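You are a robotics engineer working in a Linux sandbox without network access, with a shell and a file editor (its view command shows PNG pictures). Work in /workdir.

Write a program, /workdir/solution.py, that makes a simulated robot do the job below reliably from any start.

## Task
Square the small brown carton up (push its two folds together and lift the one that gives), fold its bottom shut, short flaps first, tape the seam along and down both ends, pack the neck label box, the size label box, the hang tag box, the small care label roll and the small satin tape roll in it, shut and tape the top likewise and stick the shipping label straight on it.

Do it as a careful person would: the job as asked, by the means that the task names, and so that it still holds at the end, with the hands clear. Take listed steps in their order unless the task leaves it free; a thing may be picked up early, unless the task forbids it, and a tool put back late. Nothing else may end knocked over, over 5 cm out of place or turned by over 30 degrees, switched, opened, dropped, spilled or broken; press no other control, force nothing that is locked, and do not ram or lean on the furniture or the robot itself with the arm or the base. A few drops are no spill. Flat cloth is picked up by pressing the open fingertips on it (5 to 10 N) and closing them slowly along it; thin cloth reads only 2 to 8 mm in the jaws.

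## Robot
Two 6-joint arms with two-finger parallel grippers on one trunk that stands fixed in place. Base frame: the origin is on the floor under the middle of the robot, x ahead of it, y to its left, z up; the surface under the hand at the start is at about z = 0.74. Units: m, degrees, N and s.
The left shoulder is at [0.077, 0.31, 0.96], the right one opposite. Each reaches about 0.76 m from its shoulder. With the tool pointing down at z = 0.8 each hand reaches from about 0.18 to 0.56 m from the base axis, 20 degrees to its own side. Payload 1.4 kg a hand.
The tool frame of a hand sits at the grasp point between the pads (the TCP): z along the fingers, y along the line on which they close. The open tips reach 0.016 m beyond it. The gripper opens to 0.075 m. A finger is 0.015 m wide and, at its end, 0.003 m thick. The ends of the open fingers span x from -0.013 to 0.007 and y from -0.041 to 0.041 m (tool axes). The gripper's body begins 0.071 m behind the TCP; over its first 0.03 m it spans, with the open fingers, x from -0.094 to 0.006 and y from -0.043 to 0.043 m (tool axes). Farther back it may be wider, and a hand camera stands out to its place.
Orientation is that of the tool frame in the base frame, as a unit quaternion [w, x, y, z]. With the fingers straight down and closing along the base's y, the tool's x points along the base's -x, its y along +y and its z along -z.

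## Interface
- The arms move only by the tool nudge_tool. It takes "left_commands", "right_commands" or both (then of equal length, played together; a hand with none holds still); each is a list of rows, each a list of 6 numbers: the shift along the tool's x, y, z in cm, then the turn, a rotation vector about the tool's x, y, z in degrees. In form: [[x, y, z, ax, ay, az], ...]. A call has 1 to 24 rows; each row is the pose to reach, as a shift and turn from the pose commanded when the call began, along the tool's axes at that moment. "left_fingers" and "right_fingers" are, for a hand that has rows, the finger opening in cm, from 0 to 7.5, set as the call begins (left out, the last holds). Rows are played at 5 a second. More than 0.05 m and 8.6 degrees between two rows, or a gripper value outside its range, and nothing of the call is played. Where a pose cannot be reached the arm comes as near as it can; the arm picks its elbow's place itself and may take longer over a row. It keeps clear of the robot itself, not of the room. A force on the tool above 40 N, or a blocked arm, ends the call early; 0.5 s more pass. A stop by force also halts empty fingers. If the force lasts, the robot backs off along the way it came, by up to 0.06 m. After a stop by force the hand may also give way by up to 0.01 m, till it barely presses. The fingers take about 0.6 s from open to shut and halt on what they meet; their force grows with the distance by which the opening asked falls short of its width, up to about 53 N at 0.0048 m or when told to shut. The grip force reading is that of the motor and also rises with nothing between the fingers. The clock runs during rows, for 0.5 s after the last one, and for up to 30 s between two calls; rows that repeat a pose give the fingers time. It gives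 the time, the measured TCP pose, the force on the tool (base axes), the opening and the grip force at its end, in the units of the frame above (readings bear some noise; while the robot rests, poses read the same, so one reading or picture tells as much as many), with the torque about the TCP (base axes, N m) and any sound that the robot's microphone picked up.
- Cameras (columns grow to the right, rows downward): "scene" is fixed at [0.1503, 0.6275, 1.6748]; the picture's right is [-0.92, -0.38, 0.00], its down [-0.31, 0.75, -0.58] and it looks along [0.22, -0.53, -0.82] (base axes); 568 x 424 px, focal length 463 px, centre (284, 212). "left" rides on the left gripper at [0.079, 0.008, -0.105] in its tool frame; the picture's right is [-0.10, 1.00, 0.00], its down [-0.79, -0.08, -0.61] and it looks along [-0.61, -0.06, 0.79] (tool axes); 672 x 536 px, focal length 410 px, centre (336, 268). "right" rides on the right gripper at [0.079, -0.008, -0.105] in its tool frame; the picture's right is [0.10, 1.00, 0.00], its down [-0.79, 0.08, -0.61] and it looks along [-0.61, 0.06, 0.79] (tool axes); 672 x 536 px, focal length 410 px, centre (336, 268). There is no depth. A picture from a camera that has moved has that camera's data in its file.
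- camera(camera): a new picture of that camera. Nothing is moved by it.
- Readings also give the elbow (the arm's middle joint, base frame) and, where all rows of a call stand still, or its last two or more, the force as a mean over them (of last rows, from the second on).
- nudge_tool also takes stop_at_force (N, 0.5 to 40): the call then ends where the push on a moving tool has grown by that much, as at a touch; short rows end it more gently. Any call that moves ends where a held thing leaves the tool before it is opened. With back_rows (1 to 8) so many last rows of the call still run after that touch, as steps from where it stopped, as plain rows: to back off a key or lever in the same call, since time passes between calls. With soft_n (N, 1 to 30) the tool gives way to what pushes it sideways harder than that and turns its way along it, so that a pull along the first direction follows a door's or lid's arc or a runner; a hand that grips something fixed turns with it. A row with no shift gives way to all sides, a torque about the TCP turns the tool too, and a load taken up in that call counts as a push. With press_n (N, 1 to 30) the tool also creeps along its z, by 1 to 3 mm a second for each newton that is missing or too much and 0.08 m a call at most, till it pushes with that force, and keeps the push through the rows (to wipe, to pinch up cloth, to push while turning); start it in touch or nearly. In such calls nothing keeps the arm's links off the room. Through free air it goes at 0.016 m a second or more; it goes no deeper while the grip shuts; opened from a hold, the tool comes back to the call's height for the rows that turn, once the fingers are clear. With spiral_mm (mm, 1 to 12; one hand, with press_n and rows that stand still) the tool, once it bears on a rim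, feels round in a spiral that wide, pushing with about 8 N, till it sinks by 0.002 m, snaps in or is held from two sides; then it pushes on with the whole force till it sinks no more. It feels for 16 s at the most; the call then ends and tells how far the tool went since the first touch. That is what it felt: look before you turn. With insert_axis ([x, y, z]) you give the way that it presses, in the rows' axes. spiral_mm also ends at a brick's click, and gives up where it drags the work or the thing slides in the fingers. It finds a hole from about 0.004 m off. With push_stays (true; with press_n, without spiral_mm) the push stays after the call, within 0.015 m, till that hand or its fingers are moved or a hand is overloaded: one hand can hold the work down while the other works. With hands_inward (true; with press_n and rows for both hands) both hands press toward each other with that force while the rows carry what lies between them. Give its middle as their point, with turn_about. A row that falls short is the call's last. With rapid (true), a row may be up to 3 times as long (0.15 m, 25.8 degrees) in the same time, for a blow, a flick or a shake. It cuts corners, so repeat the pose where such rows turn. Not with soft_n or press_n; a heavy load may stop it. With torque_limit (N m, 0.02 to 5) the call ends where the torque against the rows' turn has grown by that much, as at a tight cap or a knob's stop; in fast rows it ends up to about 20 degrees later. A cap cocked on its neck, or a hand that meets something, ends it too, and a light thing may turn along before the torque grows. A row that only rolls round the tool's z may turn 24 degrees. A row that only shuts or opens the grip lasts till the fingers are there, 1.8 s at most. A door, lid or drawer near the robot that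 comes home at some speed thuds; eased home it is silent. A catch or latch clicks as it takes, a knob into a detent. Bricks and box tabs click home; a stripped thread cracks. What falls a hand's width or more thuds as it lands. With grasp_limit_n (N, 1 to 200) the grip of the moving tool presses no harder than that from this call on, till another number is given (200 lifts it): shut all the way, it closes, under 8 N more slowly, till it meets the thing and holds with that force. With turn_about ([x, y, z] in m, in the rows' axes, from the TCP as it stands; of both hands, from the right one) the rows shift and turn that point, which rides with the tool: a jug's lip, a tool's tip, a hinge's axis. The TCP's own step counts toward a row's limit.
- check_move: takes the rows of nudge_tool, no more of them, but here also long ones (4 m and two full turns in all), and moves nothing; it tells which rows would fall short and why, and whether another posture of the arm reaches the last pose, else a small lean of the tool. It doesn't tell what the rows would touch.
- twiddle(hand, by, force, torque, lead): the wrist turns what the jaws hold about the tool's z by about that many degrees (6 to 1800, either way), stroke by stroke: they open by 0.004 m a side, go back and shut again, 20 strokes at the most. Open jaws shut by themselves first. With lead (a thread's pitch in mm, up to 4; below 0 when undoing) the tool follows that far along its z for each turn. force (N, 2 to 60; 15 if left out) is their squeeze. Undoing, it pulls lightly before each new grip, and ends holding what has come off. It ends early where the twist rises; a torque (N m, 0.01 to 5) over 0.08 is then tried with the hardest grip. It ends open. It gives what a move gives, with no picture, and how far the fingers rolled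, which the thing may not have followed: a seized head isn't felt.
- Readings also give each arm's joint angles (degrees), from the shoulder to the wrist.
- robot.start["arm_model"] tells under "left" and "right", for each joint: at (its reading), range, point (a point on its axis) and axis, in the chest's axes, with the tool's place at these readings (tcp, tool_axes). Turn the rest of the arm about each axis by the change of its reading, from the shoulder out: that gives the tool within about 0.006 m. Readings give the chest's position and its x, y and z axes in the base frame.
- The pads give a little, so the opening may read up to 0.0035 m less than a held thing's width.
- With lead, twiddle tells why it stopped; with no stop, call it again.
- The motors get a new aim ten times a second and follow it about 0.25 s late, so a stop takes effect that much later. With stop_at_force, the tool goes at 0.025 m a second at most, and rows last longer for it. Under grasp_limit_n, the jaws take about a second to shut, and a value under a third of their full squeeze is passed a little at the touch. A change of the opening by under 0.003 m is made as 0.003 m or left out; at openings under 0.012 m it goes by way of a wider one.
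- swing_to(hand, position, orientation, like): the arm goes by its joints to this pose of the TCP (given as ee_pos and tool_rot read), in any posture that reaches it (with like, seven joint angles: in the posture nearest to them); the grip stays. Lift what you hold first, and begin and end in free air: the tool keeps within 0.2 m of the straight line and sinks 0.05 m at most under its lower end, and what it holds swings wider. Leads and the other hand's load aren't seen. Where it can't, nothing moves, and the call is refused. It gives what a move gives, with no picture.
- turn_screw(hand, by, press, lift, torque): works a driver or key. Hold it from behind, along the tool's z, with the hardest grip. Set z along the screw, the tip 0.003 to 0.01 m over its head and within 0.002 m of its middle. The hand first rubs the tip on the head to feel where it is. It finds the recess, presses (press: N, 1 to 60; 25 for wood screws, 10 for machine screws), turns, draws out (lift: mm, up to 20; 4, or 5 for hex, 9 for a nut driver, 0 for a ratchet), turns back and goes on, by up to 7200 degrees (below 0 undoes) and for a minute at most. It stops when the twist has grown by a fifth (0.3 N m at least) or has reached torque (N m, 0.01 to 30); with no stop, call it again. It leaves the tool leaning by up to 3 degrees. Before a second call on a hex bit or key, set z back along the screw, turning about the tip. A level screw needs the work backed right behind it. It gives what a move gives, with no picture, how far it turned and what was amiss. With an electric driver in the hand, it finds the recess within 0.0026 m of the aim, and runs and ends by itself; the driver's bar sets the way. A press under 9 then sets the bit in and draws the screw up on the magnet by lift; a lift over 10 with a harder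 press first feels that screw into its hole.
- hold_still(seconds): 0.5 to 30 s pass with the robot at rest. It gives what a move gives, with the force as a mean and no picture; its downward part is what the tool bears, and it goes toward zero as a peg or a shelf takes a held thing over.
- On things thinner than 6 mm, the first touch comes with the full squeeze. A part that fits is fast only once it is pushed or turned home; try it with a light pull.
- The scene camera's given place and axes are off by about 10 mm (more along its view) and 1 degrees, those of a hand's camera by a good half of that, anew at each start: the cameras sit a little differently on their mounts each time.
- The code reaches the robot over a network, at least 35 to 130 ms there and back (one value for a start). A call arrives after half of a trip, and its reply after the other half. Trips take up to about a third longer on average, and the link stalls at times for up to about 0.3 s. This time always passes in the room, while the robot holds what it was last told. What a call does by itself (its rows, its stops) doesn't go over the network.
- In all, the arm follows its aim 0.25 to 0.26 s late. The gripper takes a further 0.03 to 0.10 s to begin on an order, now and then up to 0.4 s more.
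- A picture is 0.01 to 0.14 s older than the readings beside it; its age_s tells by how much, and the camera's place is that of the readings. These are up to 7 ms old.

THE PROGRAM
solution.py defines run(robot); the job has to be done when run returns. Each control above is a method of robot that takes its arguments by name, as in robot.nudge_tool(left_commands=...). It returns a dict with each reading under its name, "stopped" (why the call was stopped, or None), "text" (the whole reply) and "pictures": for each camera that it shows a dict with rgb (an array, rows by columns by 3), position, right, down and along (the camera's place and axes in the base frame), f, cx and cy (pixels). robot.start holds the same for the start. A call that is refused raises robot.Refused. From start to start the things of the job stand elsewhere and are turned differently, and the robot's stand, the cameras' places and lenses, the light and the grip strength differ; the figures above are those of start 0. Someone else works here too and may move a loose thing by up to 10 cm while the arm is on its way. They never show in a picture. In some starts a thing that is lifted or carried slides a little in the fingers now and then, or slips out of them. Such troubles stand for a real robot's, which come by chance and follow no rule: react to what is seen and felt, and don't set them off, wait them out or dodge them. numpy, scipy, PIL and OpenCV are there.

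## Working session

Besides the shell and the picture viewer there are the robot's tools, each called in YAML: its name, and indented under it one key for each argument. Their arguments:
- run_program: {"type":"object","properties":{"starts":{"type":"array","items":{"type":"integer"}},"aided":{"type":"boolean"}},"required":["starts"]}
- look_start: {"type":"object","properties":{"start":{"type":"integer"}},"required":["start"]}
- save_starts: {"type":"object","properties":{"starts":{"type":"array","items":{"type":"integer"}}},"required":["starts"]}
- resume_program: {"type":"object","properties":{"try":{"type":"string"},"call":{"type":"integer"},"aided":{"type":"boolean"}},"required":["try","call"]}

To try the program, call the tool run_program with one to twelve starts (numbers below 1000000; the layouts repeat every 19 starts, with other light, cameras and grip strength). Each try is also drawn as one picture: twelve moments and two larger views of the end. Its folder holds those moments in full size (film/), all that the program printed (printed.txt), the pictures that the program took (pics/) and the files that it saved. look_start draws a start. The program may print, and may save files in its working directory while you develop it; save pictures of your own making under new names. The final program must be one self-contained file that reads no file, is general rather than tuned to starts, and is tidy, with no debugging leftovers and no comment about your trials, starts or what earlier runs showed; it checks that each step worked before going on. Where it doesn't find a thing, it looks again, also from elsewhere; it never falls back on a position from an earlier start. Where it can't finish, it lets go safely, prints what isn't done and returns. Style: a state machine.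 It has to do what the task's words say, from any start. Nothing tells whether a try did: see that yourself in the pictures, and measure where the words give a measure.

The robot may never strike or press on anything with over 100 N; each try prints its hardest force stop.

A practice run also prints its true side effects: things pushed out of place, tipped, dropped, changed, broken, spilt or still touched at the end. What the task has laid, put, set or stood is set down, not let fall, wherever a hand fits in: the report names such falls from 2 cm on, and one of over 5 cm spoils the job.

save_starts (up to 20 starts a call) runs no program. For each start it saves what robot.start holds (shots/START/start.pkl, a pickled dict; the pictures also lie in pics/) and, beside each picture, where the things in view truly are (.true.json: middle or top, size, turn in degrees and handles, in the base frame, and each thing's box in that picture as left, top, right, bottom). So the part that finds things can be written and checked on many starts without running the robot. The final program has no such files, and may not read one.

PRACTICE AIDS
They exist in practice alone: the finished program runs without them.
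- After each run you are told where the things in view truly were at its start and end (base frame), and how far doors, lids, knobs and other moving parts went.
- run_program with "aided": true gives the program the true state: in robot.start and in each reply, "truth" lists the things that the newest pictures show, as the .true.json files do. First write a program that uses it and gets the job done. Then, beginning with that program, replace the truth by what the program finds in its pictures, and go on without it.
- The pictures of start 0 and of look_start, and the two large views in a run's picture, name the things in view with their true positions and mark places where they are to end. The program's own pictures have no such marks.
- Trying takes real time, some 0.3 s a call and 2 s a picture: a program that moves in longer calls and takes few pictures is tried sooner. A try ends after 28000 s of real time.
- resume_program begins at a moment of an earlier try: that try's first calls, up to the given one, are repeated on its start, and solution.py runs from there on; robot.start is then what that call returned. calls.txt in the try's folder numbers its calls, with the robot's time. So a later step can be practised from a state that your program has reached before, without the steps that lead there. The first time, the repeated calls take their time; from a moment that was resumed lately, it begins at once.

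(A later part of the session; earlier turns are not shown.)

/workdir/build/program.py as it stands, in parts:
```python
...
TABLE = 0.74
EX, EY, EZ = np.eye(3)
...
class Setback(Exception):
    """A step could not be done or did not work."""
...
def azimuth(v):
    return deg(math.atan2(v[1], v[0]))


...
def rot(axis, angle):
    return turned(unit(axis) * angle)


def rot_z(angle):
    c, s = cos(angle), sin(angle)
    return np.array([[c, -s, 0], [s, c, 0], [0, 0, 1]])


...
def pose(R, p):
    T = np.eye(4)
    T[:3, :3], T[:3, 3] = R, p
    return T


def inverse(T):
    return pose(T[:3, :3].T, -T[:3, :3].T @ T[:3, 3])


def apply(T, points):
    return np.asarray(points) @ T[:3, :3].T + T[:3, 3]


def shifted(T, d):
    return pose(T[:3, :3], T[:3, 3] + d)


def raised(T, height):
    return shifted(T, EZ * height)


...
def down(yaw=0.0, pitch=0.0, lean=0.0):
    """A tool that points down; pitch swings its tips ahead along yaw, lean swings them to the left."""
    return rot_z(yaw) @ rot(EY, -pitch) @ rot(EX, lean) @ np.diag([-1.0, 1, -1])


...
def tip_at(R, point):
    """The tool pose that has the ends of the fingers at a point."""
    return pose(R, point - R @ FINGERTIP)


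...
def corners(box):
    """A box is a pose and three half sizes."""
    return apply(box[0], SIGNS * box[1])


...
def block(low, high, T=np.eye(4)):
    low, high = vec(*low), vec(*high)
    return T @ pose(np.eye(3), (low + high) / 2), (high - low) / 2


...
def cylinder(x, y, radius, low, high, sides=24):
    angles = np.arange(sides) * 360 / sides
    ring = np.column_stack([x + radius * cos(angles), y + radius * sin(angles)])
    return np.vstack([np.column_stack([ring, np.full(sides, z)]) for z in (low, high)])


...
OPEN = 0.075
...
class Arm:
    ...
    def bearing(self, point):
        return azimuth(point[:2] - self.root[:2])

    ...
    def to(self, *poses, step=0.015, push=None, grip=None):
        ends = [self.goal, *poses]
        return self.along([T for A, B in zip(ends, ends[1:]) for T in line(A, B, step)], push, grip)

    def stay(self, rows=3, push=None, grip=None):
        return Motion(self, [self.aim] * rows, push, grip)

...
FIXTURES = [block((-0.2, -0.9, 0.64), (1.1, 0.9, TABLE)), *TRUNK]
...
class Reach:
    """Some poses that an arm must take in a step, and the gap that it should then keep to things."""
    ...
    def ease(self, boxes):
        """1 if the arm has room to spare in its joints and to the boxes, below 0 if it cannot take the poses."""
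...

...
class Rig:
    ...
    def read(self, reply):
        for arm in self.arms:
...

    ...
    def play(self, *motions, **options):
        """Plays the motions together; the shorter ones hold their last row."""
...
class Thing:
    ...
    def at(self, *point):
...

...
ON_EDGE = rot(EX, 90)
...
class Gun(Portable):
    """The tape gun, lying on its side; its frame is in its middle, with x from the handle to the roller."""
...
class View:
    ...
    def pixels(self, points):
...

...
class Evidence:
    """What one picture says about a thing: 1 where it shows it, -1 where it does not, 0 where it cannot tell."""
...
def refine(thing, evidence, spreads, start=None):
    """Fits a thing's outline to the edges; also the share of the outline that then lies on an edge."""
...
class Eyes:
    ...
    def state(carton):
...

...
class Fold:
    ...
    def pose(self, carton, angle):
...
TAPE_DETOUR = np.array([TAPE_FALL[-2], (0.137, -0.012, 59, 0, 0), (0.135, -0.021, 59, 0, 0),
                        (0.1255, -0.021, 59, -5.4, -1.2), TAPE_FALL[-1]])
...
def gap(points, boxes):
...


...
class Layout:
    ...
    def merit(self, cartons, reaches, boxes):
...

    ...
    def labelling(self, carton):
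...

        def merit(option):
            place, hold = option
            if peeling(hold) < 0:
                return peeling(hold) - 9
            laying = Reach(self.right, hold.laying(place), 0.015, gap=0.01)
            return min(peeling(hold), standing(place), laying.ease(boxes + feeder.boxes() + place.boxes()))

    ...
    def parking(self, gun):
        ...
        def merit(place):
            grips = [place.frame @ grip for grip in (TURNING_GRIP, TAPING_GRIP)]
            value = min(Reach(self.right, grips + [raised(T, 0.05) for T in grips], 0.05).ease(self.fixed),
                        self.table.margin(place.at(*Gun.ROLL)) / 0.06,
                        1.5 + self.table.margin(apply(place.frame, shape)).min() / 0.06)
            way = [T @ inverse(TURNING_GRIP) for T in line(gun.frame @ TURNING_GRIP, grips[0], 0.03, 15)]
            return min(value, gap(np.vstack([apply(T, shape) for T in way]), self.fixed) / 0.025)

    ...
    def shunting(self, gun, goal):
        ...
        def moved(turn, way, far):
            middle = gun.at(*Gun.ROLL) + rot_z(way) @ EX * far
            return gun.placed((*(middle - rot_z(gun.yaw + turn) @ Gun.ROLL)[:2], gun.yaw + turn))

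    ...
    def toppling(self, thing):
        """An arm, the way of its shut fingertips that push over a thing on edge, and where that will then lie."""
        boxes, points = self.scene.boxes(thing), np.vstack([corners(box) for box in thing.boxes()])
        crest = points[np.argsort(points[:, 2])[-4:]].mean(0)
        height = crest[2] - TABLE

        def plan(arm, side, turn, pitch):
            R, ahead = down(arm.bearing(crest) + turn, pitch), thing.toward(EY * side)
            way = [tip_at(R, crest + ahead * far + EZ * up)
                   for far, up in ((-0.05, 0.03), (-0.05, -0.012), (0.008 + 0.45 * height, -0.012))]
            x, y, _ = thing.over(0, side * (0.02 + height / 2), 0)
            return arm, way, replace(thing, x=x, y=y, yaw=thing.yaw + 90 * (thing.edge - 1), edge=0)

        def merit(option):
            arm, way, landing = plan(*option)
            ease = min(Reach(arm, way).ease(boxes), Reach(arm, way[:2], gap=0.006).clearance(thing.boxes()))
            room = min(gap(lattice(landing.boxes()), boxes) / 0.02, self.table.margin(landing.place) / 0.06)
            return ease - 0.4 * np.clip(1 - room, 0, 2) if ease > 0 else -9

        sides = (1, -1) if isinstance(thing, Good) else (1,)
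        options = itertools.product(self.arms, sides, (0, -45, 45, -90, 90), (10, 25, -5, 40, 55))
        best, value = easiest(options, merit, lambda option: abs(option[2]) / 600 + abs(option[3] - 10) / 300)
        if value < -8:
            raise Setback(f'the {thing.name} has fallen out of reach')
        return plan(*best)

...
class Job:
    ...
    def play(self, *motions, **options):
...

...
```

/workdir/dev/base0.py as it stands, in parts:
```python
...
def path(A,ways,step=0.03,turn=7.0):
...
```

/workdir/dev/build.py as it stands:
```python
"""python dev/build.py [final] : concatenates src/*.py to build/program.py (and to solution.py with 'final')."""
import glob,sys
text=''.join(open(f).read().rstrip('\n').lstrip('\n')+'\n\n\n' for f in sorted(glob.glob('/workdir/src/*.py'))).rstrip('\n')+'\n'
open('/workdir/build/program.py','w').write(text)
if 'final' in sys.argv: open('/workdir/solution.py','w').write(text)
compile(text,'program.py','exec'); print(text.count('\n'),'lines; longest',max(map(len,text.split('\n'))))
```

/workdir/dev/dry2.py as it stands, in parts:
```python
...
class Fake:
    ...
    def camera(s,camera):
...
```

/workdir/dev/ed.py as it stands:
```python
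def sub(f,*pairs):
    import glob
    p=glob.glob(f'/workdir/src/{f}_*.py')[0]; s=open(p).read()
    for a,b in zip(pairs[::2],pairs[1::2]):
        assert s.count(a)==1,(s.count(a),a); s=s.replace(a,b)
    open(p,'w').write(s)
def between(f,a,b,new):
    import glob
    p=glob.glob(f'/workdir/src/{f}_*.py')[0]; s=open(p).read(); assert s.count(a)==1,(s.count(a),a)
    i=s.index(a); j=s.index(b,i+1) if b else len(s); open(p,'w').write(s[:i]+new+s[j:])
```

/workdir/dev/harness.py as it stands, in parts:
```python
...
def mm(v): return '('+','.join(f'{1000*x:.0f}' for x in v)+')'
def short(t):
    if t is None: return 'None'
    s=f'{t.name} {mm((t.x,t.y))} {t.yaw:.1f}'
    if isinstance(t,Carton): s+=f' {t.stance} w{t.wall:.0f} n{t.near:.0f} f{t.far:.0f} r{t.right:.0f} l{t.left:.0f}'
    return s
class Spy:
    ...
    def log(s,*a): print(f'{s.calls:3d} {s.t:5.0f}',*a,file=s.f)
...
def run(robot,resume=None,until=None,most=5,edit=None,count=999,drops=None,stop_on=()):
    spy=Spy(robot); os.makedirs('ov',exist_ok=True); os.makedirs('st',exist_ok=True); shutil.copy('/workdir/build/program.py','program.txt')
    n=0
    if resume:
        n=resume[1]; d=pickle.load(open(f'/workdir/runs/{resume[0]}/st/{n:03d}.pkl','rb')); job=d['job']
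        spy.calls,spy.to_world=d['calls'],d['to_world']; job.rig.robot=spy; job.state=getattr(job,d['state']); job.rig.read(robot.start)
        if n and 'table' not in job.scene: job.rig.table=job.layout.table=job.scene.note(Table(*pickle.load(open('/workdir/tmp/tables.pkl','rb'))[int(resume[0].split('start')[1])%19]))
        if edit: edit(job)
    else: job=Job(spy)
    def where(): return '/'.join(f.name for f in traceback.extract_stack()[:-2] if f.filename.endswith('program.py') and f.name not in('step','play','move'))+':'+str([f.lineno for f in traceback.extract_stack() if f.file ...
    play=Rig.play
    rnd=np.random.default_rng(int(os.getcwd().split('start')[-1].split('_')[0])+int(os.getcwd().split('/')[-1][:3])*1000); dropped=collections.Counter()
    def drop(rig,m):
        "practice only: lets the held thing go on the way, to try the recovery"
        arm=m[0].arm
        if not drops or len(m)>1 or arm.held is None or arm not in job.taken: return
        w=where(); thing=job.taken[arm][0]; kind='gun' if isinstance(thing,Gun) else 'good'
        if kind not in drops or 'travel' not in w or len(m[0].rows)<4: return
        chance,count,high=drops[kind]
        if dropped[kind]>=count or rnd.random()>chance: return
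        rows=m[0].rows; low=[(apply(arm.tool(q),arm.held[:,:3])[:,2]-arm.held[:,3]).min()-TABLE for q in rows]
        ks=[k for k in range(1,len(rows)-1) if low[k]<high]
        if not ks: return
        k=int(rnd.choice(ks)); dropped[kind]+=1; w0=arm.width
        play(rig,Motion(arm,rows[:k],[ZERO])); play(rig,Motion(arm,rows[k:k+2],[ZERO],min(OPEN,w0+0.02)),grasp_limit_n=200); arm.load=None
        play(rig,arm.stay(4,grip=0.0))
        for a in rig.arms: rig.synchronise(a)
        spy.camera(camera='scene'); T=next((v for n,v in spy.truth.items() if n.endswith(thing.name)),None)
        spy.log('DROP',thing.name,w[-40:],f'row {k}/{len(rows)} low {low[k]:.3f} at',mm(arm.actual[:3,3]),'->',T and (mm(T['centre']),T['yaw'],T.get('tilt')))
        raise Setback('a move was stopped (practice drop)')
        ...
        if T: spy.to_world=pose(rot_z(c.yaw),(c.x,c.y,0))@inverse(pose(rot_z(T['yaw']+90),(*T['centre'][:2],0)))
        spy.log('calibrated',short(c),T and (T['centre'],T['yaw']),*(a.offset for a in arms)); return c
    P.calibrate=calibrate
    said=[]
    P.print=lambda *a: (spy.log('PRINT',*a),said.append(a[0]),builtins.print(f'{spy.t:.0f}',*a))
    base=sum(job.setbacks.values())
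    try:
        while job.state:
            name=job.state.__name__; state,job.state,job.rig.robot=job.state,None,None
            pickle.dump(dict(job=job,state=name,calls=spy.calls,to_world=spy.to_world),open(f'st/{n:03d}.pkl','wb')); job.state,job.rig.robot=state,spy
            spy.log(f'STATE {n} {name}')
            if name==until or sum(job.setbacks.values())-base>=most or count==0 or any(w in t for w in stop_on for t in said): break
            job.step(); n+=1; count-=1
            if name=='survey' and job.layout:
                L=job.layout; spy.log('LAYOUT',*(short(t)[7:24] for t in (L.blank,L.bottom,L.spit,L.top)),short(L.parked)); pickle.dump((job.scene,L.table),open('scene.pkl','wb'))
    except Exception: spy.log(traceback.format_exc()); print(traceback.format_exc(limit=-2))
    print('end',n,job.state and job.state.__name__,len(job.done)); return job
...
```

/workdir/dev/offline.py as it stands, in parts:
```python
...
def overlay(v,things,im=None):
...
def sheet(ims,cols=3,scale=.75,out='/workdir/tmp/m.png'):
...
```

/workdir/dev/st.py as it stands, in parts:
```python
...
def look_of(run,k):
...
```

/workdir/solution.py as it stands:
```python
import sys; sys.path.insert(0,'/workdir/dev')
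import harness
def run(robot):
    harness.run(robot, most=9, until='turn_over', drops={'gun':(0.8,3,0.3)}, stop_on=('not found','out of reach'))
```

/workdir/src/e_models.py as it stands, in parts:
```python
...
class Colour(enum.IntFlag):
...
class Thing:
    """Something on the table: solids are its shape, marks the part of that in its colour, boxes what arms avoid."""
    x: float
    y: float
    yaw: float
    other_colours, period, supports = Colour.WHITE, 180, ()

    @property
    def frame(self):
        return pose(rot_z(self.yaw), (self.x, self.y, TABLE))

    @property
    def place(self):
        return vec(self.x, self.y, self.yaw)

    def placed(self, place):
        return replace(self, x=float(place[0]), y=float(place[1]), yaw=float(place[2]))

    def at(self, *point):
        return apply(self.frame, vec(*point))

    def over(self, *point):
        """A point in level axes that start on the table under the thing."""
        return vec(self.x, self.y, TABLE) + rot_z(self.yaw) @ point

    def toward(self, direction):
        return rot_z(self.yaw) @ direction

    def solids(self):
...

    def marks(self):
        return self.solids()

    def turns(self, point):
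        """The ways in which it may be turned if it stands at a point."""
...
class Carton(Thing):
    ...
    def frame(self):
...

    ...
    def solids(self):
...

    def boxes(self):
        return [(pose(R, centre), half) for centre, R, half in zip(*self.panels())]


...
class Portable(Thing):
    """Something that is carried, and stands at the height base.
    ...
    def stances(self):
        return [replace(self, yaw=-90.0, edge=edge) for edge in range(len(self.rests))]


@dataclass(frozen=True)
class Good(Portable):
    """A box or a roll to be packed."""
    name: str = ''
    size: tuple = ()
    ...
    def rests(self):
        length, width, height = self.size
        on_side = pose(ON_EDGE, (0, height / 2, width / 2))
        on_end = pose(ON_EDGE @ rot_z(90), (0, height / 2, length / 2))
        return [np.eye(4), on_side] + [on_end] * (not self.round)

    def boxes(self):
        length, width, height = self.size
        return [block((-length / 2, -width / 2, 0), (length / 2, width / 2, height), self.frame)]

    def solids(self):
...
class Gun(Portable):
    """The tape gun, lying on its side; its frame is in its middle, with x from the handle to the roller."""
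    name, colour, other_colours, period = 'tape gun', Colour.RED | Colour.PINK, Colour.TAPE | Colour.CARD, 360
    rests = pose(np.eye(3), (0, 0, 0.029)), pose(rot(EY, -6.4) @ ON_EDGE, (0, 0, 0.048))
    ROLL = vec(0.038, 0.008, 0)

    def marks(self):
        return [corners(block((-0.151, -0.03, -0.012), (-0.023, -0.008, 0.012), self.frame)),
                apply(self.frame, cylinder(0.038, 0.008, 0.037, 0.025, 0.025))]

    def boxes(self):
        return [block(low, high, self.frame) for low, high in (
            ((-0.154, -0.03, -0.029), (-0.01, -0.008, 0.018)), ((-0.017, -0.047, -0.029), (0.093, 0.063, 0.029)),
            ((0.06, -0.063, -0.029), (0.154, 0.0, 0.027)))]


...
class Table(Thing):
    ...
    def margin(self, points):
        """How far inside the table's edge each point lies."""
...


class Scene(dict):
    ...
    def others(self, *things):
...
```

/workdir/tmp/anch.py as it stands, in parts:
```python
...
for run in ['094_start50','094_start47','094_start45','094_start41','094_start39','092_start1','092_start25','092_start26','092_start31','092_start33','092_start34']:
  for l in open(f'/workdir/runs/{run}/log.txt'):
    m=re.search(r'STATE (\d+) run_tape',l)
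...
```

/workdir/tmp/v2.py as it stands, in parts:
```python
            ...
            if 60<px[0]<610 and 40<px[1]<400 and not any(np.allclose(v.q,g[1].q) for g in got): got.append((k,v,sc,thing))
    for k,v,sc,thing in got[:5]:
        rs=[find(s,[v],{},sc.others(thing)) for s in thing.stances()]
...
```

```bash
cd /workdir && python - <<'E'
import sys; sys.path.insert(0,'dev')
from ed import *
sub('e','''    name, colour, other_colours, period = 'tape gun', Colour.RED | Colour.PINK, Colour.TAPE | Colour.CARD, 360
''','''    name, other_colours, period = 'tape gun', Colour.TAPE | Colour.CARD, 360
''','''    def marks(self):
        return [corners(block((-0.151, -0.03, -0.012), (-0.023, -0.008, 0.012), self.frame)),
                apply(self.frame, cylinder(0.038, 0.008, 0.037, 0.025, 0.025))]
''','''    @property
    def colour(self):
        """Lying, it is known by its red handle and hub; on edge the tape hides the hub and counts too."""
        red = Colour.RED | Colour.PINK
        return red | self.other_colours if self.edge else red

    def marks(self):
        handle = corners(block((-0.151, -0.03, -0.012), (-0.023, -0.008, 0.012)))
        if not self.edge:
            return [apply(self.frame, part) for part in (handle, cylinder(0.038, 0.008, 0.037, 0.025, 0.025))]
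        tape = cylinder(0.038, 0.008, 0.0545, -0.024, 0.024), cylinder(0.14, -0.05, 0.012, -0.024, 0.024)
        return [apply(self.frame, part) for part in (handle, tape[0], np.vstack(tape) * (1, 1, 1))]
''')
E
python dev/build.py; sed -i 's/for k,v,sc,thing in got\[:5\]:/for k,v,sc,thing in got[:3]:/' tmp/v2.py; python tmp/v2.py | sed 's/np.float64//g'
```

```text
2953 lines; longest 120
094_start43 41 (0.544, -0.577) [((0.18), [0.572, -0.765, -97.09]), ((0.56), [0.535, -0.587, 112.392])]
094_start43 43 (0.544, -0.577) [((0.29), [0.616, -0.725, -65.644]), ((0.33), [0.578, -0.65, 120.758])]
094_start43 45 (0.544, -0.577) [((0.23), [0.545, -0.612, -54.529]), ((0.2), [0.535, -0.585, -63.064])]
 both [((0.28), [0.576, -0.675, 78.016]), ((0.42), [0.535, -0.587, 113.116])]
094_start45 44 (0.589, -0.037) [((0.13), [0.508, -0.058, -59.735]), ((0.5), [0.59, -0.025, 58.829])]
094_start45 46 (0.589, -0.037) [((0.2), [0.513, -0.178, -130.408]), ((0.59), [0.629, 0.05, -118.82])]
094_start45 48 (0.589, -0.037) [((0.25), [0.54, -0.013, 70.68]), ((0.42), [0.579, -0.029, 59.123])]
 both [((0.09), [0.522, -0.051, -86.056]), ((0.44), [0.589, -0.024, 58.908])]
094_start46 43 (0.666, -0.218) [((0.26), [0.665, -0.222, 113.521]), ((0.29), [0.631, -0.156, -63.384])]
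094_start46 45 (0.666, -0.218) [((0.36), [0.765, -0.368, -70.242]), ((0.36), [0.665, -0.215, 120.505])]
094_start46 47 (0.666, -0.218) [((0.39), [0.666, -0.215, 109.401]), ((0.17), [0.69, -0.235, 117.655])]
 both [((0.27), [0.665, -0.219, 112.42]), ((0.3), [0.631, -0.156, -59.761])]
094_start41 28 (0.34, 0.128) [((0.15), [0.277, 0.208, -65.812]), ((0.41), [0.323, 0.142, -46.294])]
094_start41 30 (0.34, 0.128) [((0.31), [0.196, 0.256, 129.479]), ((0.64), [0.332, 0.132, -47.494])]
094_start41 31 (0.34, 0.128) [((0.16), [0.268, 0.165, 15.98]), ((0.52), [0.321, 0.14, -45.203])]
 both [((0.14), [0.267, 0.158, 20.367]), ((0.52), [0.323, 0.139, -45.67])]
```

View /workdir/tmp/m.png

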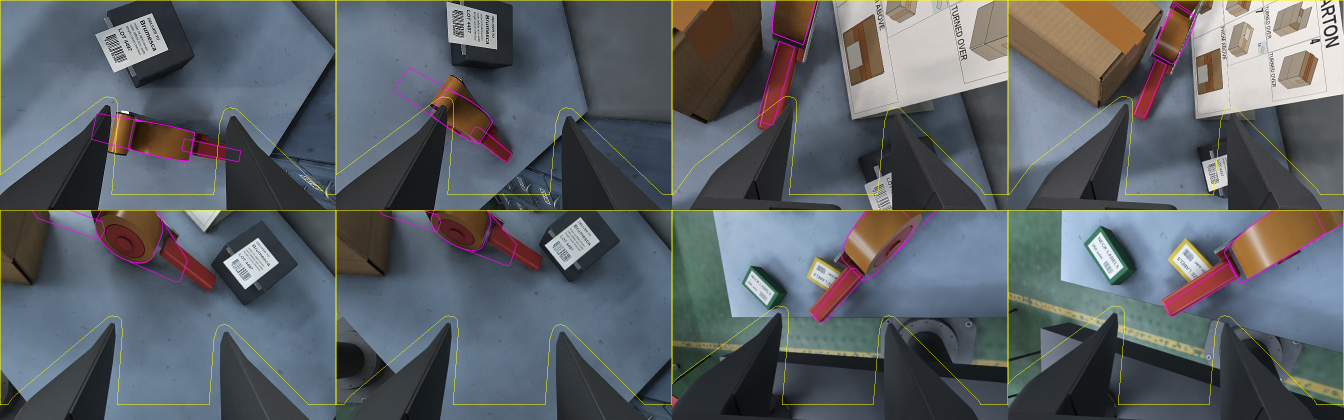

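```bash
cd /workdir && python - <<'E'
import sys; sys.path.insert(0,'dev')
from ed import *
sub('e','''pose(rot(EY, -6.4) @ ON_EDGE, (0, 0, 0.048))''','''pose(ON_EDGE @ rot_z(158), (0, 0, 0.048))''')
between('e','''        handle = corners(block((-0.151''','''    def boxes(self):
        return [block(low, high, self.frame) for low, high in (
            ((-0.154''','''        roll = (0.0545, -0.024, 0.024) if self.edge else (0.037, 0.025, 0.025)
        return [corners(block((-0.151, -0.03, -0.012), (-0.023, -0.008, 0.012), self.frame)),
                apply(self.frame, cylinder(*self.ROLL[:2], *roll))]

''')
E
python dev/build.py;  python tmp/v2.py | sed 's/np.float64//g'
```

```text
2951 lines; longest 120
094_start43 41 (0.544, -0.577) [((0.18), [0.572, -0.765, -97.09]), ((0.38), [0.529, -0.576, -68.746])]
094_start43 43 (0.544, -0.577) [((0.29), [0.616, -0.725, -65.644]), ((0.46), [0.536, -0.587, -66.911])]
094_start43 45 (0.544, -0.577) [((0.23), [0.545, -0.612, -54.529]), ((0.39), [0.531, -0.581, -67.024])]
 both [((0.28), [0.576, -0.675, 78.016]), ((0.43), [0.531, -0.581, -68.11])]
094_start45 44 (0.589, -0.037) [((0.13), [0.508, -0.058, -59.735]), ((0.44), [0.586, -0.032, -121.12])]
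094_start45 46 (0.589, -0.037) [((0.2), [0.513, -0.178, -130.408]), ((0.43), [0.588, -0.029, -117.727])]
094_start45 48 (0.589, -0.037) [((0.25), [0.54, -0.013, 70.68]), ((0.38), [0.581, -0.03, -117.089])]
 both [((0.09), [0.522, -0.051, -86.056]), ((0.31), [0.586, -0.032, -121.103])]
094_start46 43 (0.666, -0.218) [((0.26), [0.665, -0.222, 113.521]), ((0.64), [0.669, -0.219, -60.728])]
094_start46 45 (0.666, -0.218) [((0.36), [0.765, -0.368, -70.242]), ((0.67), [0.667, -0.216, -61.333])]
094_start46 47 (0.666, -0.218) [((0.39), [0.666, -0.215, 109.401]), ((0.54), [0.669, -0.215, -60.791])]
 both [((0.27), [0.665, -0.219, 112.42]), ((0.61), [0.669, -0.217, -60.743])]
094_start41 28 (0.34, 0.128) [((0.15), [0.277, 0.208, -65.812]), ((0.44), [0.324, 0.143, 133.723])]
094_start41 30 (0.34, 0.128) [((0.31), [0.196, 0.256, 129.479]), ((0.41), [0.327, 0.141, 133.176])]
094_start41 31 (0.34, 0.128) [((0.16), [0.268, 0.165, 15.98]), ((0.43), [0.322, 0.141, 134.876])]
 both [((0.14), [0.267, 0.158, 20.367]), ((0.42), [0.324, 0.141, 134.587])]
```

View /workdir/tmp/m.png

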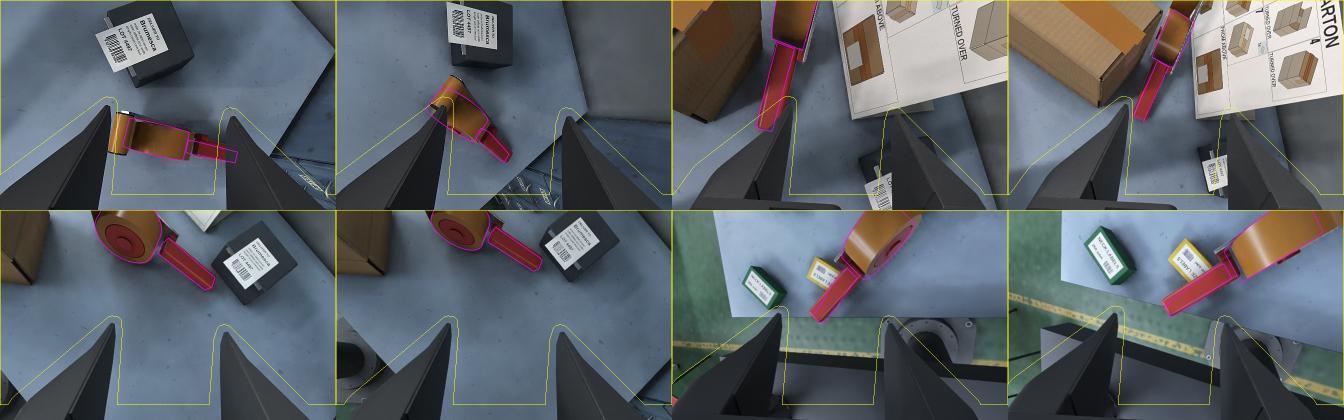

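```bash
cd /workdir && cat > tmp/v3.py <<'E'
import sys,time; sys.path.insert(0,'/workdir/dev')
from st import *
import glob, program as P
data=[]
for run,pos in (('094_start43',(.536,-.582,-67)),('094_start45',(.587,-.031,-120)),('094_start46',(.668,-.217,-61)),('094_start41',(.325,.141,134))):
    ks=sorted(int(f.split('/')[-1][:-4]) for f in glob.glob(f'/workdir/runs/{run}/ov/*.pkl'))[-24:]
    got=[]
    for k in ks:
        thing,r,views,sc,job=look_of(run,k)
        if not isinstance(thing,Gun) or r[1]>0.75: continue
        for v in views:
            px=v.pixels(np.array([[*pos[:2],.79]]))[0]
            if 60<px[0]<610 and 40<px[1]<400 and not any(np.allclose(v.q,g[1].q) for g in got): got.append((k,v,sc,thing))
    g=Gun(*pos,edge=1)
    data+=[(g,[Evidence(v,g,sc.others(g))]) for k,v,sc,t in got[:3]]
p=dict(z0=-.012,z1=.012,y0=-.03,y1=-.008,x0=-.151,x1=-.023,R=.0545,r0=-.024,r1=.024,strip=0,sx=.06,sy=-.04,rr=.012,pitch=158,h=.048)
def marks(self):
    out=[corners(block((p['x0'],p['y0'],p['z0']),(p['x1'],p['y1'],p['z1']),self.frame)),apply(self.frame,cylinder(.038,.008,p['R'],p['r0'],p['r1']))]
    if p['strip']: out.append(apply(self.frame,np.vstack([cylinder(.1415,-.0505,p['rr'],p['r0'],p['r1'],8),cylinder(p['sx'],p['sy'],0,p['r0'],p['r1'],1)])))
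    return out
Gun.marks=marks
def score():
    Gun.rests=(Gun.rests[0],pose(ON_EDGE@rot_z(p['pitch']),(0,0,p['h'])))
    return [refine(g,e,PLACE)[1] for g,e in data]
best=np.mean(score()); print(best)
for key,vals in (('z0',(-.015,-.018)),('z1',(.015,.018)),('strip',(1,)),('sx',(.04,.08,.09)),('sy',(-.03,-.01,.02,.04)),('pitch',(155,161)),('R',(.052,.056)),('y0',(-.032,-.028)),('y1',(-.005,-.01)),('x0',(-.154,)),('x1',(-.012,-.018)),('r0',(-.022,-.026)),('r1',(.022,.026)),('rr',(.015,)),('strip',(1,0))):
    for v in vals:
        old=p[key]; p[key]=v; s=np.mean(score())
        if s>best+.003 or (key=='strip' and best<0.6 and v==1 and 'done' not in p): best=s; print(key,v,round(s,3)); p['done']=1 if key=='strip' else 0; key!='strip' and p.pop('done')
        else: p[key]=old
print(p,np.round(score(),2))
sheet([overlay(e[0].view,[refine(g,e,PLACE)[0]]) for g,e in data[::3]+data[2::3]],4,.5)
E
python tmp/v3.py
```

```text
0.47955268610174095
z0 -0.015 0.515
z0 -0.018 0.567
strip 1 0.635
x1 -0.012 0.645
{'z0': -0.018, 'z1': 0.012, 'y0': -0.03, 'y1': -0.008, 'x0': -0.151, 'x1': -0.012, 'R': 0.0545, 'r0': -0.024, 'r1': 0.024, 'strip': 1, 'sx': 0.06, 'sy': -0.04, 'rr': 0.012, 'pitch': 158, 'h': 0.048} [0.58 0.68 0.71 0.56 0.6  0.65 0.7  0.81 0.71 0.52 0.62 0.61]
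```

```bash
cd /workdir && python - <<'E'
import sys; sys.path.insert(0,'dev')
from ed import *
between('e','''        roll = (0.0545, -0.024''','''    def boxes(self):
        return [block(low, high, self.frame) for low, high in (
            ((-0.154''','''        if self.edge:
            strip = [(x, y, z) for x, y in ((0.06, -0.04), (0.14, -0.062), (0.153, -0.05), (0.142, -0.038))
                     for z in (-0.024, 0.024)]
            parts = (corners(block((-0.151, -0.03, -0.018), (-0.012, -0.008, 0.012))),
                     cylinder(*self.ROLL[:2], 0.0545, -0.024, 0.024), np.array(strip))
        else:
            parts = (corners(block((-0.151, -0.03, -0.012), (-0.023, -0.008, 0.012))),
                     cylinder(*self.ROLL[:2], 0.037, 0.025, 0.025))
        return [apply(self.frame, part) for part in parts]

''')
sub('e','''    @property
    def colour(self):''','''    @property
    def centre(self):
        return self.at(*self.ROLL)

    @property
    def colour(self):''','''        return [np.eye(4), on_side] + [on_end] * (not self.round)
''','''        return [np.eye(4), on_side] + [on_end] * (not self.round)

    @property
    def centre(self):
        return self.at(0, 0, self.size[2] / 2)
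''','''for edge in range(len(self.rests))]
''','''for edge in range(len(self.rests))]

    def toppled(self, side):
        """How it lies once it has been pushed off its edge, along y or against it."""
        x, y, _ = self.over(0, side * (0.02 + self.centre[2] - TABLE), 0)
        return replace(self, x=x, y=y, yaw=self.yaw + azimuth(ON_EDGE.T @ self.rests[self.edge][:3, 0]), edge=0)
''')
between('j','''        boxes, points = self.scene.boxes(thing), np''','''        def merit(option):
            arm, way, landing''','''        boxes, height = self.scene.boxes(thing), 2 * (thing.centre[2] - TABLE)
        crest = thing.centre + EZ * height / 2

        def plan(arm, side, turn, pitch):
            R, ahead = down(arm.bearing(crest) + turn, pitch), thing.toward(EY * side)
            stops = (-0.05, 0.03), (-0.05, -0.012), (0.008 + 0.45 * height, -0.012)
            return arm, [tip_at(R, crest + ahead * far + EZ * up) for far, up in stops], thing.toppled(side)

''')
sub('j','''self.table.margin(place.at(*Gun.ROLL))''','''self.table.margin(place.centre)''','''middle = gun.at(*Gun.ROLL) +''','''middle = gun.centre +''')
s=open('dev/harness.py').read()
s=s.replace("        if edit: edit(job)\n","        job.fallen=getattr(job,'fallen',None)\n        if edit: edit(job)\n")
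s=s.replace("""        if not drops or len(m)>1""","""        if drops and 'tip' in drops and len(m)==1 and arm.held is not None and arm in job.taken and 'travel' in where() and isinstance(job.taken[arm][0],Good) and not dropped[job.taken[arm][0].name] and dropped['tip']<drops['tip']:
            thing,T0=job.taken[arm]; dropped[thing.name]+=1; w0=arm.width; kinds=[1,2] if not thing.round else [1]; kind=int(rnd.choice(kinds)); opts=[]
            G=inverse(thing.frame)@T0
            for k in (kind,1):
              for ang in (65,-65,55,-55):
                for yaw in (0,25,-25,50,-50):
                    F=thing.frame.copy(); F[:3,:3]=rot_z(yaw)@F[:3,:3]@rot(EX if k==1 else EY,ang); pts=apply(F@inverse(thing.frame),np.vstack(thing.solids())); F[:2,3]+=thing.place[:2]-pts.mean(0)[:2]; F[2,3]+=TABLE+0.012-pts[:,2].min()
                    if Reach(arm,[F@G,raised(F@G,0.05)],w0+0.02,gap=0.004).ease(job.scene.boxes(thing)+FIXTURES[:1])>0.3: opts.append(F@G)
            if opts:
                dropped['tip']+=1; T=opts[0]
                play(rig,arm.to(raised(T,0.05),T)); play(rig,arm.stay(4,grip=min(OPEN,w0+0.02)),grasp_limit_n=200)
                play(rig,arm.to(shifted(T,-T[:3,2]*0.04+EZ*0.03))); play(rig,arm.stay(4,grip=0.0))
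                spy.camera(camera='scene'); R=next((v for n,v in spy.truth.items() if n.endswith(thing.name)),None)
                spy.log('DROP',thing.name,kind,'->',R and (mm(R['centre']),R['yaw'],R.get('tilt')))
                raise Setback('a move was stopped (practice tip)')
        if not drops or len(m)>1""")
s=s.replace("name=job.state.__name__; state,job.state","name=job.state.__name__; fallen=job.fallen; state,job.state").replace("spy.log(f'STATE {n} {name}')","spy.log(f'STATE {n} {name}'+' (recover)'*bool(fallen))").replace("if name==until or","if (name==until and not fallen) or")
s=s.replace("    if isinstance(t,Carton): s+=","    if getattr(t,'edge',0): s+=f' EDGE{t.edge}'\n    if isinstance(t,Carton): s+=")
open('dev/harness.py','w').write(s)
E
python dev/build.py; python tmp/v2.py | sed 's/np.float64//g' | grep both; grep -H "STATE.* pack" runs/092_start*/log.txt | awk '!s[$1]++' | sed 's/runs\///; s/\/log.txt//' | awk -F: '!s[$1]++'; grep -n "STATE" runs/094_start43/log.txt | tail -3;  grep -n "STATE" runs/094_start38/log.txt | tail -5
```

```text
2967 lines; longest 120
 both [((0.28), [0.576, -0.675, 78.016]), ((0.57), [0.533, -0.585, -66.853])]
 both [((0.09), [0.522, -0.051, -86.056]), ((0.46), [0.585, -0.031, -121.16])]
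 both [((0.27), [0.665, -0.219, 112.42]), ((0.74), [0.669, -0.218, -60.952])]
 both [((0.14), [0.267, 0.158, 20.367]), ((0.59), [0.324, 0.143, 132.364])]
092_start1:313   585 STATE 27 pack
092_start19:337   590 STATE 27 pack
092_start25:295   547 STATE 28 pack
092_start26:264   507 STATE 25 pack
092_start31:252   492 STATE 25 pack
092_start33:237   462 STATE 24 pack
092_start34:284   501 STATE 24 pack
092_start35:272   505 STATE 25 pack
092_start36:270   525 STATE 26 pack
092_start37:273   528 STATE 25 pack
202:210   400 STATE 21 start_tape
217:228   425 STATE 22 review_flaps
261:266   482 STATE 23 review_flaps
202:213   401 STATE 21 review_flaps
223:229   426 STATE 22 review_flaps
245:245   458 STATE 23 review_flaps
263:258   481 STATE 24 review_flaps
277:266   495 STATE 25 review_flaps
```

```bash
cd /workdir
cat > solution.py <<'E'
import sys; sys.path.insert(0,'/workdir/dev')
import harness
def run(robot):
    harness.run(robot, most=7, until='drag_blank', drops={'tip':4}, stop_on=('not found',))
E
```

```text
(no output)
```

run_program:
  starts: [45,44,46,39]
  aided: true

```text
start 45: the program ran to its end; ended at 232 s after 144 calls; force stops 0; side effects: none; picture: runs/095_start45/film.png
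truly, at the start (base frame, m): small brown carton middle [0.335, -0.003, 0.742], turned -87.0 degrees; neck label box middle [0.322, 0.181, 0.757], turned -19.0 degrees; small brown carton inside top [0.29, -0.006, 0.818], turned -87.0 degrees; size label box middle [0.365, 0.431, 0.755], turned -167.0 degrees; hang tag box middle [0.584, 0.002, 0.758], turned -90.0 degrees; small care label roll middle [0.416, 0.265, 0.756], turned -94.0 degrees; small satin tape roll middle [0.654, 0.303, 0.756], turned -13.0 degrees; shipping label middle [0.668, -0.317, 0.815], turned -88.0 degrees; small brown carton left top flap middle [0.418, 0.036, 0.748], turned to 0.0 degrees (shut 90.0, open 0.0); small brown carton left wall middle [0.333, 0.032, 0.748], turned to 2.0 degrees (shut 90.0, open 0.0); red tape gun middle [0.435, -0.449, 0.769], turned 11.0 degrees; small brown carton front top flap middle [0.423, 0.001, 0.742], turned to 0.0 degrees (shut 90.0, open 0.0); small brown carton left bottom flap middle [0.248, 0.027, 0.748], turned to 0.0 degrees (shut 90.0, open 0.0); small brown carton front bottom flap middle [0.246, -0.008, 0.742], turned to 0.0 degrees (shut 90.0, open 0.0); small brown carton right bottom flap middle [0.26, -0.193, 0.744], turned to -0.0 degrees (shut 90.0, open 0.0); small brown carton right wall middle [0.345, -0.188, 0.744], turned to 2.0 degrees (shut 90.0, open 0.0)
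truly, at the end (base frame, m): small brown carton middle [0.335, -0.003, 0.742], turned -87.0 degrees; neck label box middle [0.293, 0.166, 0.757], turned 30.0 degrees; small brown carton inside top [0.29, -0.006, 0.818], turned -87.0 degrees; size label box middle [0.365, 0.431, 0.755], turned -167.0 degrees; hang tag box middle [0.605, 0.191, 0.758], turned 49.0 degrees; small care label roll middle [0.414, 0.314, 0.756], turned -86.0 degrees; small satin tape roll middle [0.654, 0.303, 0.756], turned -13.0 degrees; shipping label middle [0.668, -0.317, 0.815], turned -88.0 degrees; red tape gun middle [0.435, -0.449, 0.769], turned 11.0 degrees; small brown carton left top flap middle [0.418, 0.036, 0.748], turned to 0.0 degrees (shut 90.0, open 0.0); small brown carton left wall middle [0.333, 0.032, 0.748], turned to 2.0 degrees (shut 90.0, open 0.0); small brown carton front top flap middle [0.423, 0.001, 0.742], turned to 0.0 degrees (shut 90.0, open 0.0); small brown carton left bottom flap middle [0.248, 0.027, 0.748], turned to 0.0 degrees (shut 90.0, open 0.0); small brown carton right wall middle [0.345, -0.188, 0.744], turned to 2.0 degrees (shut 90.0, open 0.0); small brown carton back bottom flap middle [0.254, -0.158, 0.751], turned to 0.0 degrees (shut 90.0, open 0.0); small brown carton back wall middle [0.343, -0.153, 0.751], turned to 178.0 degrees (shut 90.0, open 0.0)
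truly, parts that move: small brown carton left top flap turns from 90 (shut) to 0 (open) degrees: 0 at the start, 0 to 0 on the way, 0 at the end; small brown carton left wall turns from 90 (shut) to 0 (open) degrees: 2 at the start, 2 to 2 on the way, 2 at the end; small brown carton front top flap turns from 90 (shut) to 0 (open) degrees: 0 at the start, 0 to 0 on the way, 0 at the end; small brown carton left bottom flap turns from 90 (shut) to 0 (open) degrees: 0 at the start, 0 to 0 on the way, 0 at the end; small brown carton front bottom flap turns from 90 (shut) to 0 (open) degrees: 0 at the start, 0 to 0 on the way, 0 at the end; small brown carton right bottom flap turns from 90 (shut) to 0 (open) degrees: -0 at the start, -0 to -0 on the way, -0 at the end; small brown carton right wall turns from 90 (shut) to 0 (open) degrees: 2 at the start, 2 to 2 on the way, 2 at the end; small brown carton back bottom flap turns from 90 (shut) to 0 (open) degrees: 0 at the start, 0 to 0 on the way, 0 at the end
101 clear_space: a move was stopped (practice tip)
136 clear_space: a move was stopped (practice tip)
158 clear_space: the hang tag box is not where it was
200 clear_space: a move was stopped (practice tip)
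end 11 drag_blank 0

start 44: the program ran to its end; ended at 156 s after 104 calls; force stops 0; side effects: none; picture: runs/095_start44/film.png
truly, at the start (base frame, m): small brown carton middle [0.339, 0.008, 0.742], turned -123.0 degrees; neck label box middle [0.41, 0.203, 0.757], turned -78.0 degrees; small brown carton inside top [0.302, 0.033, 0.818], turned -123.0 degrees; size label box middle [0.212, 0.432, 0.755], turned -60.0 degrees; hang tag box middle [0.427, 0.453, 0.758], turned -14.0 degrees; small care label roll middle [0.389, 0.331, 0.756], turned -14.0 degrees; small satin tape roll middle [0.252, 0.277, 0.756], turned 135.0 degrees; shipping label middle [0.502, -0.223, 0.815], turned -92.0 degrees; small brown carton front bottom flap middle [0.265, 0.057, 0.742], turned to 0.0 degrees (shut 90.0, open 0.0); small brown carton left bottom flap middle [0.287, 0.084, 0.748], turned to 0.0 degrees (shut 90.0, open 0.0); small brown carton left wall middle [0.359, 0.038, 0.748], turned to 2.0 degrees (shut 90.0, open 0.0); small brown carton back bottom flap middle [0.183, -0.069, 0.751], turned to 0.0 degrees (shut 90.0, open 0.0); small brown carton back wall middle [0.258, -0.117, 0.751], turned to 178.0 degrees (shut 90.0, open 0.0); small brown carton front top flap middle [0.414, -0.04, 0.742], turned to 0.0 degrees (shut 90.0, open 0.0); small brown carton left top flap middle [0.43, -0.008, 0.748], turned to 0.0 degrees (shut 90.0, open 0.0); small brown carton back top flap middle [0.332, -0.166, 0.751], turned to 0.0 degrees (shut 90.0, open 0.0)
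truly, at the end (base frame, m): neck label box middle [0.523, 0.397, 0.757], turned 13.0 degrees; small brown carton inside top [0.302, 0.033, 0.818], turned -123.0 degrees; size label box middle [0.212, 0.432, 0.755], turned -60.0 degrees; hang tag box middle [0.427, 0.453, 0.758], turned -14.0 degrees; small care label roll middle [0.389, 0.331, 0.756], turned -14.0 degrees; small satin tape roll middle [0.252, 0.277, 0.756], turned 135.0 degrees; shipping label middle [0.502, -0.223, 0.815], turned -92.0 degrees; red tape gun middle [0.321, -0.42, 0.769], turned -8.0 degrees; leaflet middle [0.703, 0.226, 0.873], turned -94.0 degrees; small brown carton back top flap middle [0.332, -0.166, 0.751], turned to 0.0 degrees (shut 90.0, open 0.0); label feeder middle [0.535, -0.224, 0.777], turned -92.0 degrees; small brown carton back wall middle [0.258, -0.117, 0.751], turned to 178.0 degrees (shut 90.0, open 0.0); small brown carton left bottom flap middle [0.287, 0.084, 0.748], turned to 0.0 degrees (shut 90.0, open 0.0); small brown carton left wall middle [0.359, 0.038, 0.748], turned to 2.0 degrees (shut 90.0, open 0.0); small brown carton left top flap middle [0.43, -0.008, 0.748], turned to 0.0 degrees (shut 90.0, open 0.0); small brown carton back bottom flap middle [0.183, -0.069, 0.751], turned to 0.0 degrees (shut 90.0, open 0.0)
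truly, parts that move: small brown carton front bottom flap turns from 90 (shut) to 0 (open) degrees: 0 at the start, 0 to 0 on the way, 0 at the end; small brown carton left bottom flap turns from 90 (shut) to 0 (open) degrees: 0 at the start, 0 to 0 on the way, 0 at the end; small brown carton left wall turns from 90 (shut) to 0 (open) degrees: 2 at the start, 2 to 2 on the way, 2 at the end; small brown carton back bottom flap turns from 90 (shut) to 0 (open) degrees: 0 at the start, 0 to 0 on the way, 0 at the end; small brown carton back wall turns from 90 (shut) to 0 (open) degrees: 178 at the start, 178 to 178 on the way, 178 at the end; small brown carton front top flap turns from 90 (shut) to 0 (open) degrees: 0 at the start, 0 to 0 on the way, 0 at the end; small brown carton left top flap turns from 90 (shut) to 0 (open) degrees: 0 at the start, 0 to 0 on the way, 0 at the end; small brown carton back top flap turns from 90 (shut) to 0 (open) degrees: 0 at the start, 0 to 0 on the way, 0 at the end
121 clear_space: a move was stopped (out of reach)
135 clear_space: the neck label box is not where it was
end 5 drag_blank 0

start 46: the program ran to its end; ended at 304 s after 185 calls; force stops 0; side effects: none; picture: runs/095_start46/film.png
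truly, at the start (base frame, m): small brown carton middle [0.472, -0.066, 0.742], turned -94.0 degrees; neck label box middle [0.448, 0.207, 0.757], turned -88.0 degrees; small brown carton inside top [0.427, -0.062, 0.818], turned -94.0 degrees; size label box middle [0.697, 0.232, 0.755], turned 112.0 degrees; hang tag box middle [0.726, -0.075, 0.758], turned 53.0 degrees; small care label roll middle [0.528, 0.102, 0.756], turned 179.0 degrees; small satin tape roll middle [0.64, 0.057, 0.756], turned 59.0 degrees; shipping label middle [0.786, -0.368, 0.815], turned -92.0 degrees; small brown carton back bottom flap middle [0.372, -0.208, 0.751], turned to 0.0 degrees (shut 90.0, open 0.0); small brown carton right bottom flap middle [0.373, -0.244, 0.744], turned to -0.0 degrees (shut 90.0, open 0.0); small brown carton front bottom flap middle [0.383, -0.059, 0.742], turned to 0.0 degrees (shut 90.0, open 0.0); small brown carton left bottom flap middle [0.39, -0.024, 0.748], turned to 0.0 degrees (shut 90.0, open 0.0); small brown carton back wall middle [0.46, -0.215, 0.751], turned to 178.0 degrees (shut 90.0, open 0.0); small brown carton right wall middle [0.457, -0.25, 0.744], turned to 2.0 degrees (shut 90.0, open 0.0); small brown carton left wall middle [0.474, -0.031, 0.748], turned to 2.0 degrees (shut 90.0, open 0.0); small brown carton back top flap middle [0.549, -0.222, 0.751], turned to 0.0 degrees (shut 90.0, open 0.0)
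truly, at the end (base frame, m): neck label box middle [0.447, 0.316, 0.757], turned -177.0 degrees; small brown carton inside top [0.427, -0.062, 0.818], turned -94.0 degrees; size label box middle [0.713, 0.247, 0.755], turned 141.0 degrees; hang tag box middle [0.687, -0.058, 0.758], turned 31.0 degrees; small care label roll middle [0.549, 0.403, 0.756], turned -162.0 degrees; small satin tape roll middle [0.39, 0.397, 0.756], turned 95.0 degrees; shipping label middle [0.786, -0.368, 0.815], turned -92.0 degrees; small brown carton right bottom flap middle [0.373, -0.244, 0.744], turned to -0.0 degrees (shut 90.0, open 0.0); small brown carton back bottom flap middle [0.372, -0.208, 0.751], turned to 0.0 degrees (shut 90.0, open 0.0); small brown carton right wall middle [0.457, -0.25, 0.744], turned to 2.0 degrees (shut 90.0, open 0.0); small brown carton back wall middle [0.46, -0.215, 0.751], turned to 178.0 degrees (shut 90.0, open 0.0); small brown carton right top flap middle [0.542, -0.257, 0.744], turned to -0.0 degrees (shut 90.0, open 0.0); red tape gun middle [0.575, -0.51, 0.769], turned 8.0 degrees; small brown carton back top flap middle [0.549, -0.222, 0.751], turned to 0.0 degrees (shut 90.0, open 0.0); small brown carton left bottom flap middle [0.39, -0.024, 0.748], turned to 0.0 degrees (shut 90.0, open 0.0); small brown carton left wall middle [0.474, -0.031, 0.748], turned to 2.0 degrees (shut 90.0, open 0.0)
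truly, parts that move: small brown carton back bottom flap turns from 90 (shut) to 0 (open) degrees: 0 at the start, 0 to 0 on the way, 0 at the end; small brown carton right bottom flap turns from 90 (shut) to 0 (open) degrees: -0 at the start, -0 to -0 on the way, -0 at the end; small brown carton front bottom flap turns from 90 (shut) to 0 (open) degrees: 0 at the start, 0 to 0 on the way, 0 at the end; small brown carton left bottom flap turns from 90 (shut) to 0 (open) degrees: 0 at the start, 0 to 0 on the way, 0 at the end; small brown carton back wall turns from 90 (shut) to 0 (open) degrees: 178 at the start, 178 to 178 on the way, 178 at the end; small brown carton right wall turns from 90 (shut) to 0 (open) degrees: 2 at the start, 2 to 2 on the way, 2 at the end; small brown carton left wall turns from 90 (shut) to 0 (open) degrees: 2 at the start, 2 to 2 on the way, 2 at the end; small brown carton back top flap turns from 90 (shut) to 0 (open) degrees: 0 at the start, 0 to 0 on the way, 0 at the end
114 clear_space: a move was stopped (practice tip)
164 clear_space: a move was stopped (practice tip)
204 clear_space: a move was stopped (practice tip)
254 clear_space: a move was stopped (practice tip)
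end 14 drag_blank 0

start 39: the program ran to its end; ended at 283 s after 183 calls; force stops 0; side effects: none; picture: runs/095_start39/film.png
truly, at the start (base frame, m): small brown carton middle [0.26, -0.195, 0.742], turned -116.0 degrees; neck label box middle [0.318, 0.024, 0.757], turned 42.0 degrees; small brown carton inside top [0.219, -0.175, 0.818], turned -116.0 degrees; size label box middle [0.423, 0.1, 0.755], turned 9.0 degrees; hang tag box middle [0.432, -0.31, 0.758], turned -178.0 degrees; small care label roll middle [0.555, -0.107, 0.756], turned -15.0 degrees; small satin tape roll middle [0.511, -0.24, 0.756], turned -67.0 degrees; shipping label middle [0.194, -0.531, 0.815], turned -156.0 degrees; small brown carton back top flap middle [0.275, -0.368, 0.751], turned to 0.0 degrees (shut 90.0, open 0.0); small brown carton back wall middle [0.195, -0.33, 0.751], turned to 178.0 degrees (shut 90.0, open 0.0); small brown carton left bottom flap middle [0.198, -0.126, 0.748], turned to 0.0 degrees (shut 90.0, open 0.0); small brown carton left wall middle [0.275, -0.163, 0.748], turned to 2.0 degrees (shut 90.0, open 0.0); small brown carton front bottom flap middle [0.18, -0.156, 0.742], turned to 0.0 degrees (shut 90.0, open 0.0); small brown carton back bottom flap middle [0.115, -0.291, 0.751], turned to 0.0 degrees (shut 90.0, open 0.0); small brown carton front top flap middle [0.34, -0.233, 0.742], turned to 0.0 degrees (shut 90.0, open 0.0); small brown carton left top flap middle [0.351, -0.2, 0.748], turned to 0.0 degrees (shut 90.0, open 0.0)
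truly, at the end (base frame, m): small brown carton middle [0.26, -0.195, 0.742], turned -116.0 degrees; neck label box middle [0.637, 0.021, 0.757], turned -25.0 degrees; small brown carton inside top [0.219, -0.175, 0.818], turned -116.0 degrees; size label box middle [0.638, 0.119, 0.755], turned -47.0 degrees; hang tag box middle [0.651, -0.161, 0.758], turned 173.0 degrees; small care label roll middle [0.699, -0.082, 0.756], turned -11.0 degrees; small satin tape roll middle [0.51, -0.244, 0.756], turned -71.0 degrees; shipping label middle [0.194, -0.531, 0.815], turned -156.0 degrees; small brown carton left top flap middle [0.351, -0.2, 0.748], turned to 0.0 degrees (shut 90.0, open 0.0); leaflet middle [0.574, -0.437, 0.873], turned -132.0 degrees; small brown carton front top flap middle [0.34, -0.233, 0.742], turned to 0.0 degrees (shut 90.0, open 0.0); small brown carton left wall middle [0.275, -0.163, 0.748], turned to 2.0 degrees (shut 90.0, open 0.0)
truly, parts that move: small brown carton back top flap turns from 90 (shut) to 0 (open) degrees: 0 at the start, 0 to 0 on the way, 0 at the end; small brown carton back wall turns from 90 (shut) to 0 (open) degrees: 178 at the start, 178 to 178 on the way, 178 at the end; small brown carton left bottom flap turns from 90 (shut) to 0 (open) degrees: 0 at the start, 0 to 0 on the way, 0 at the end; small brown carton left wall turns from 90 (shut) to 0 (open) degrees: 2 at the start, 2 to 2 on the way, 2 at the end; small brown carton front bottom flap turns from 90 (shut) to 0 (open) degrees: 0 at the start, 0 to 0 on the way, 0 at the end; small brown carton back bottom flap turns from 90 (shut) to 0 (open) degrees: 0 at the start, 0 to 0 on the way, 0 at the end; small brown carton front top flap turns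 from 90 (shut) to 0 (open) degrees: 0 at the start, 0 to 0 on the way, 0 at the end; small brown carton left top flap turns from 90 (shut) to 0 (open) degrees: 0 at the start, 0 to 0 on the way, 0 at the end
128 clear_space: a move was stopped (practice tip)
147 clear_space: the size label box is not where it was
189 clear_space: a move was stopped (practice tip)
252 clear_space: a move was stopped (practice tip)
283 there is no better place for the satin tape roll yet
end 13 drag_blank 0
```

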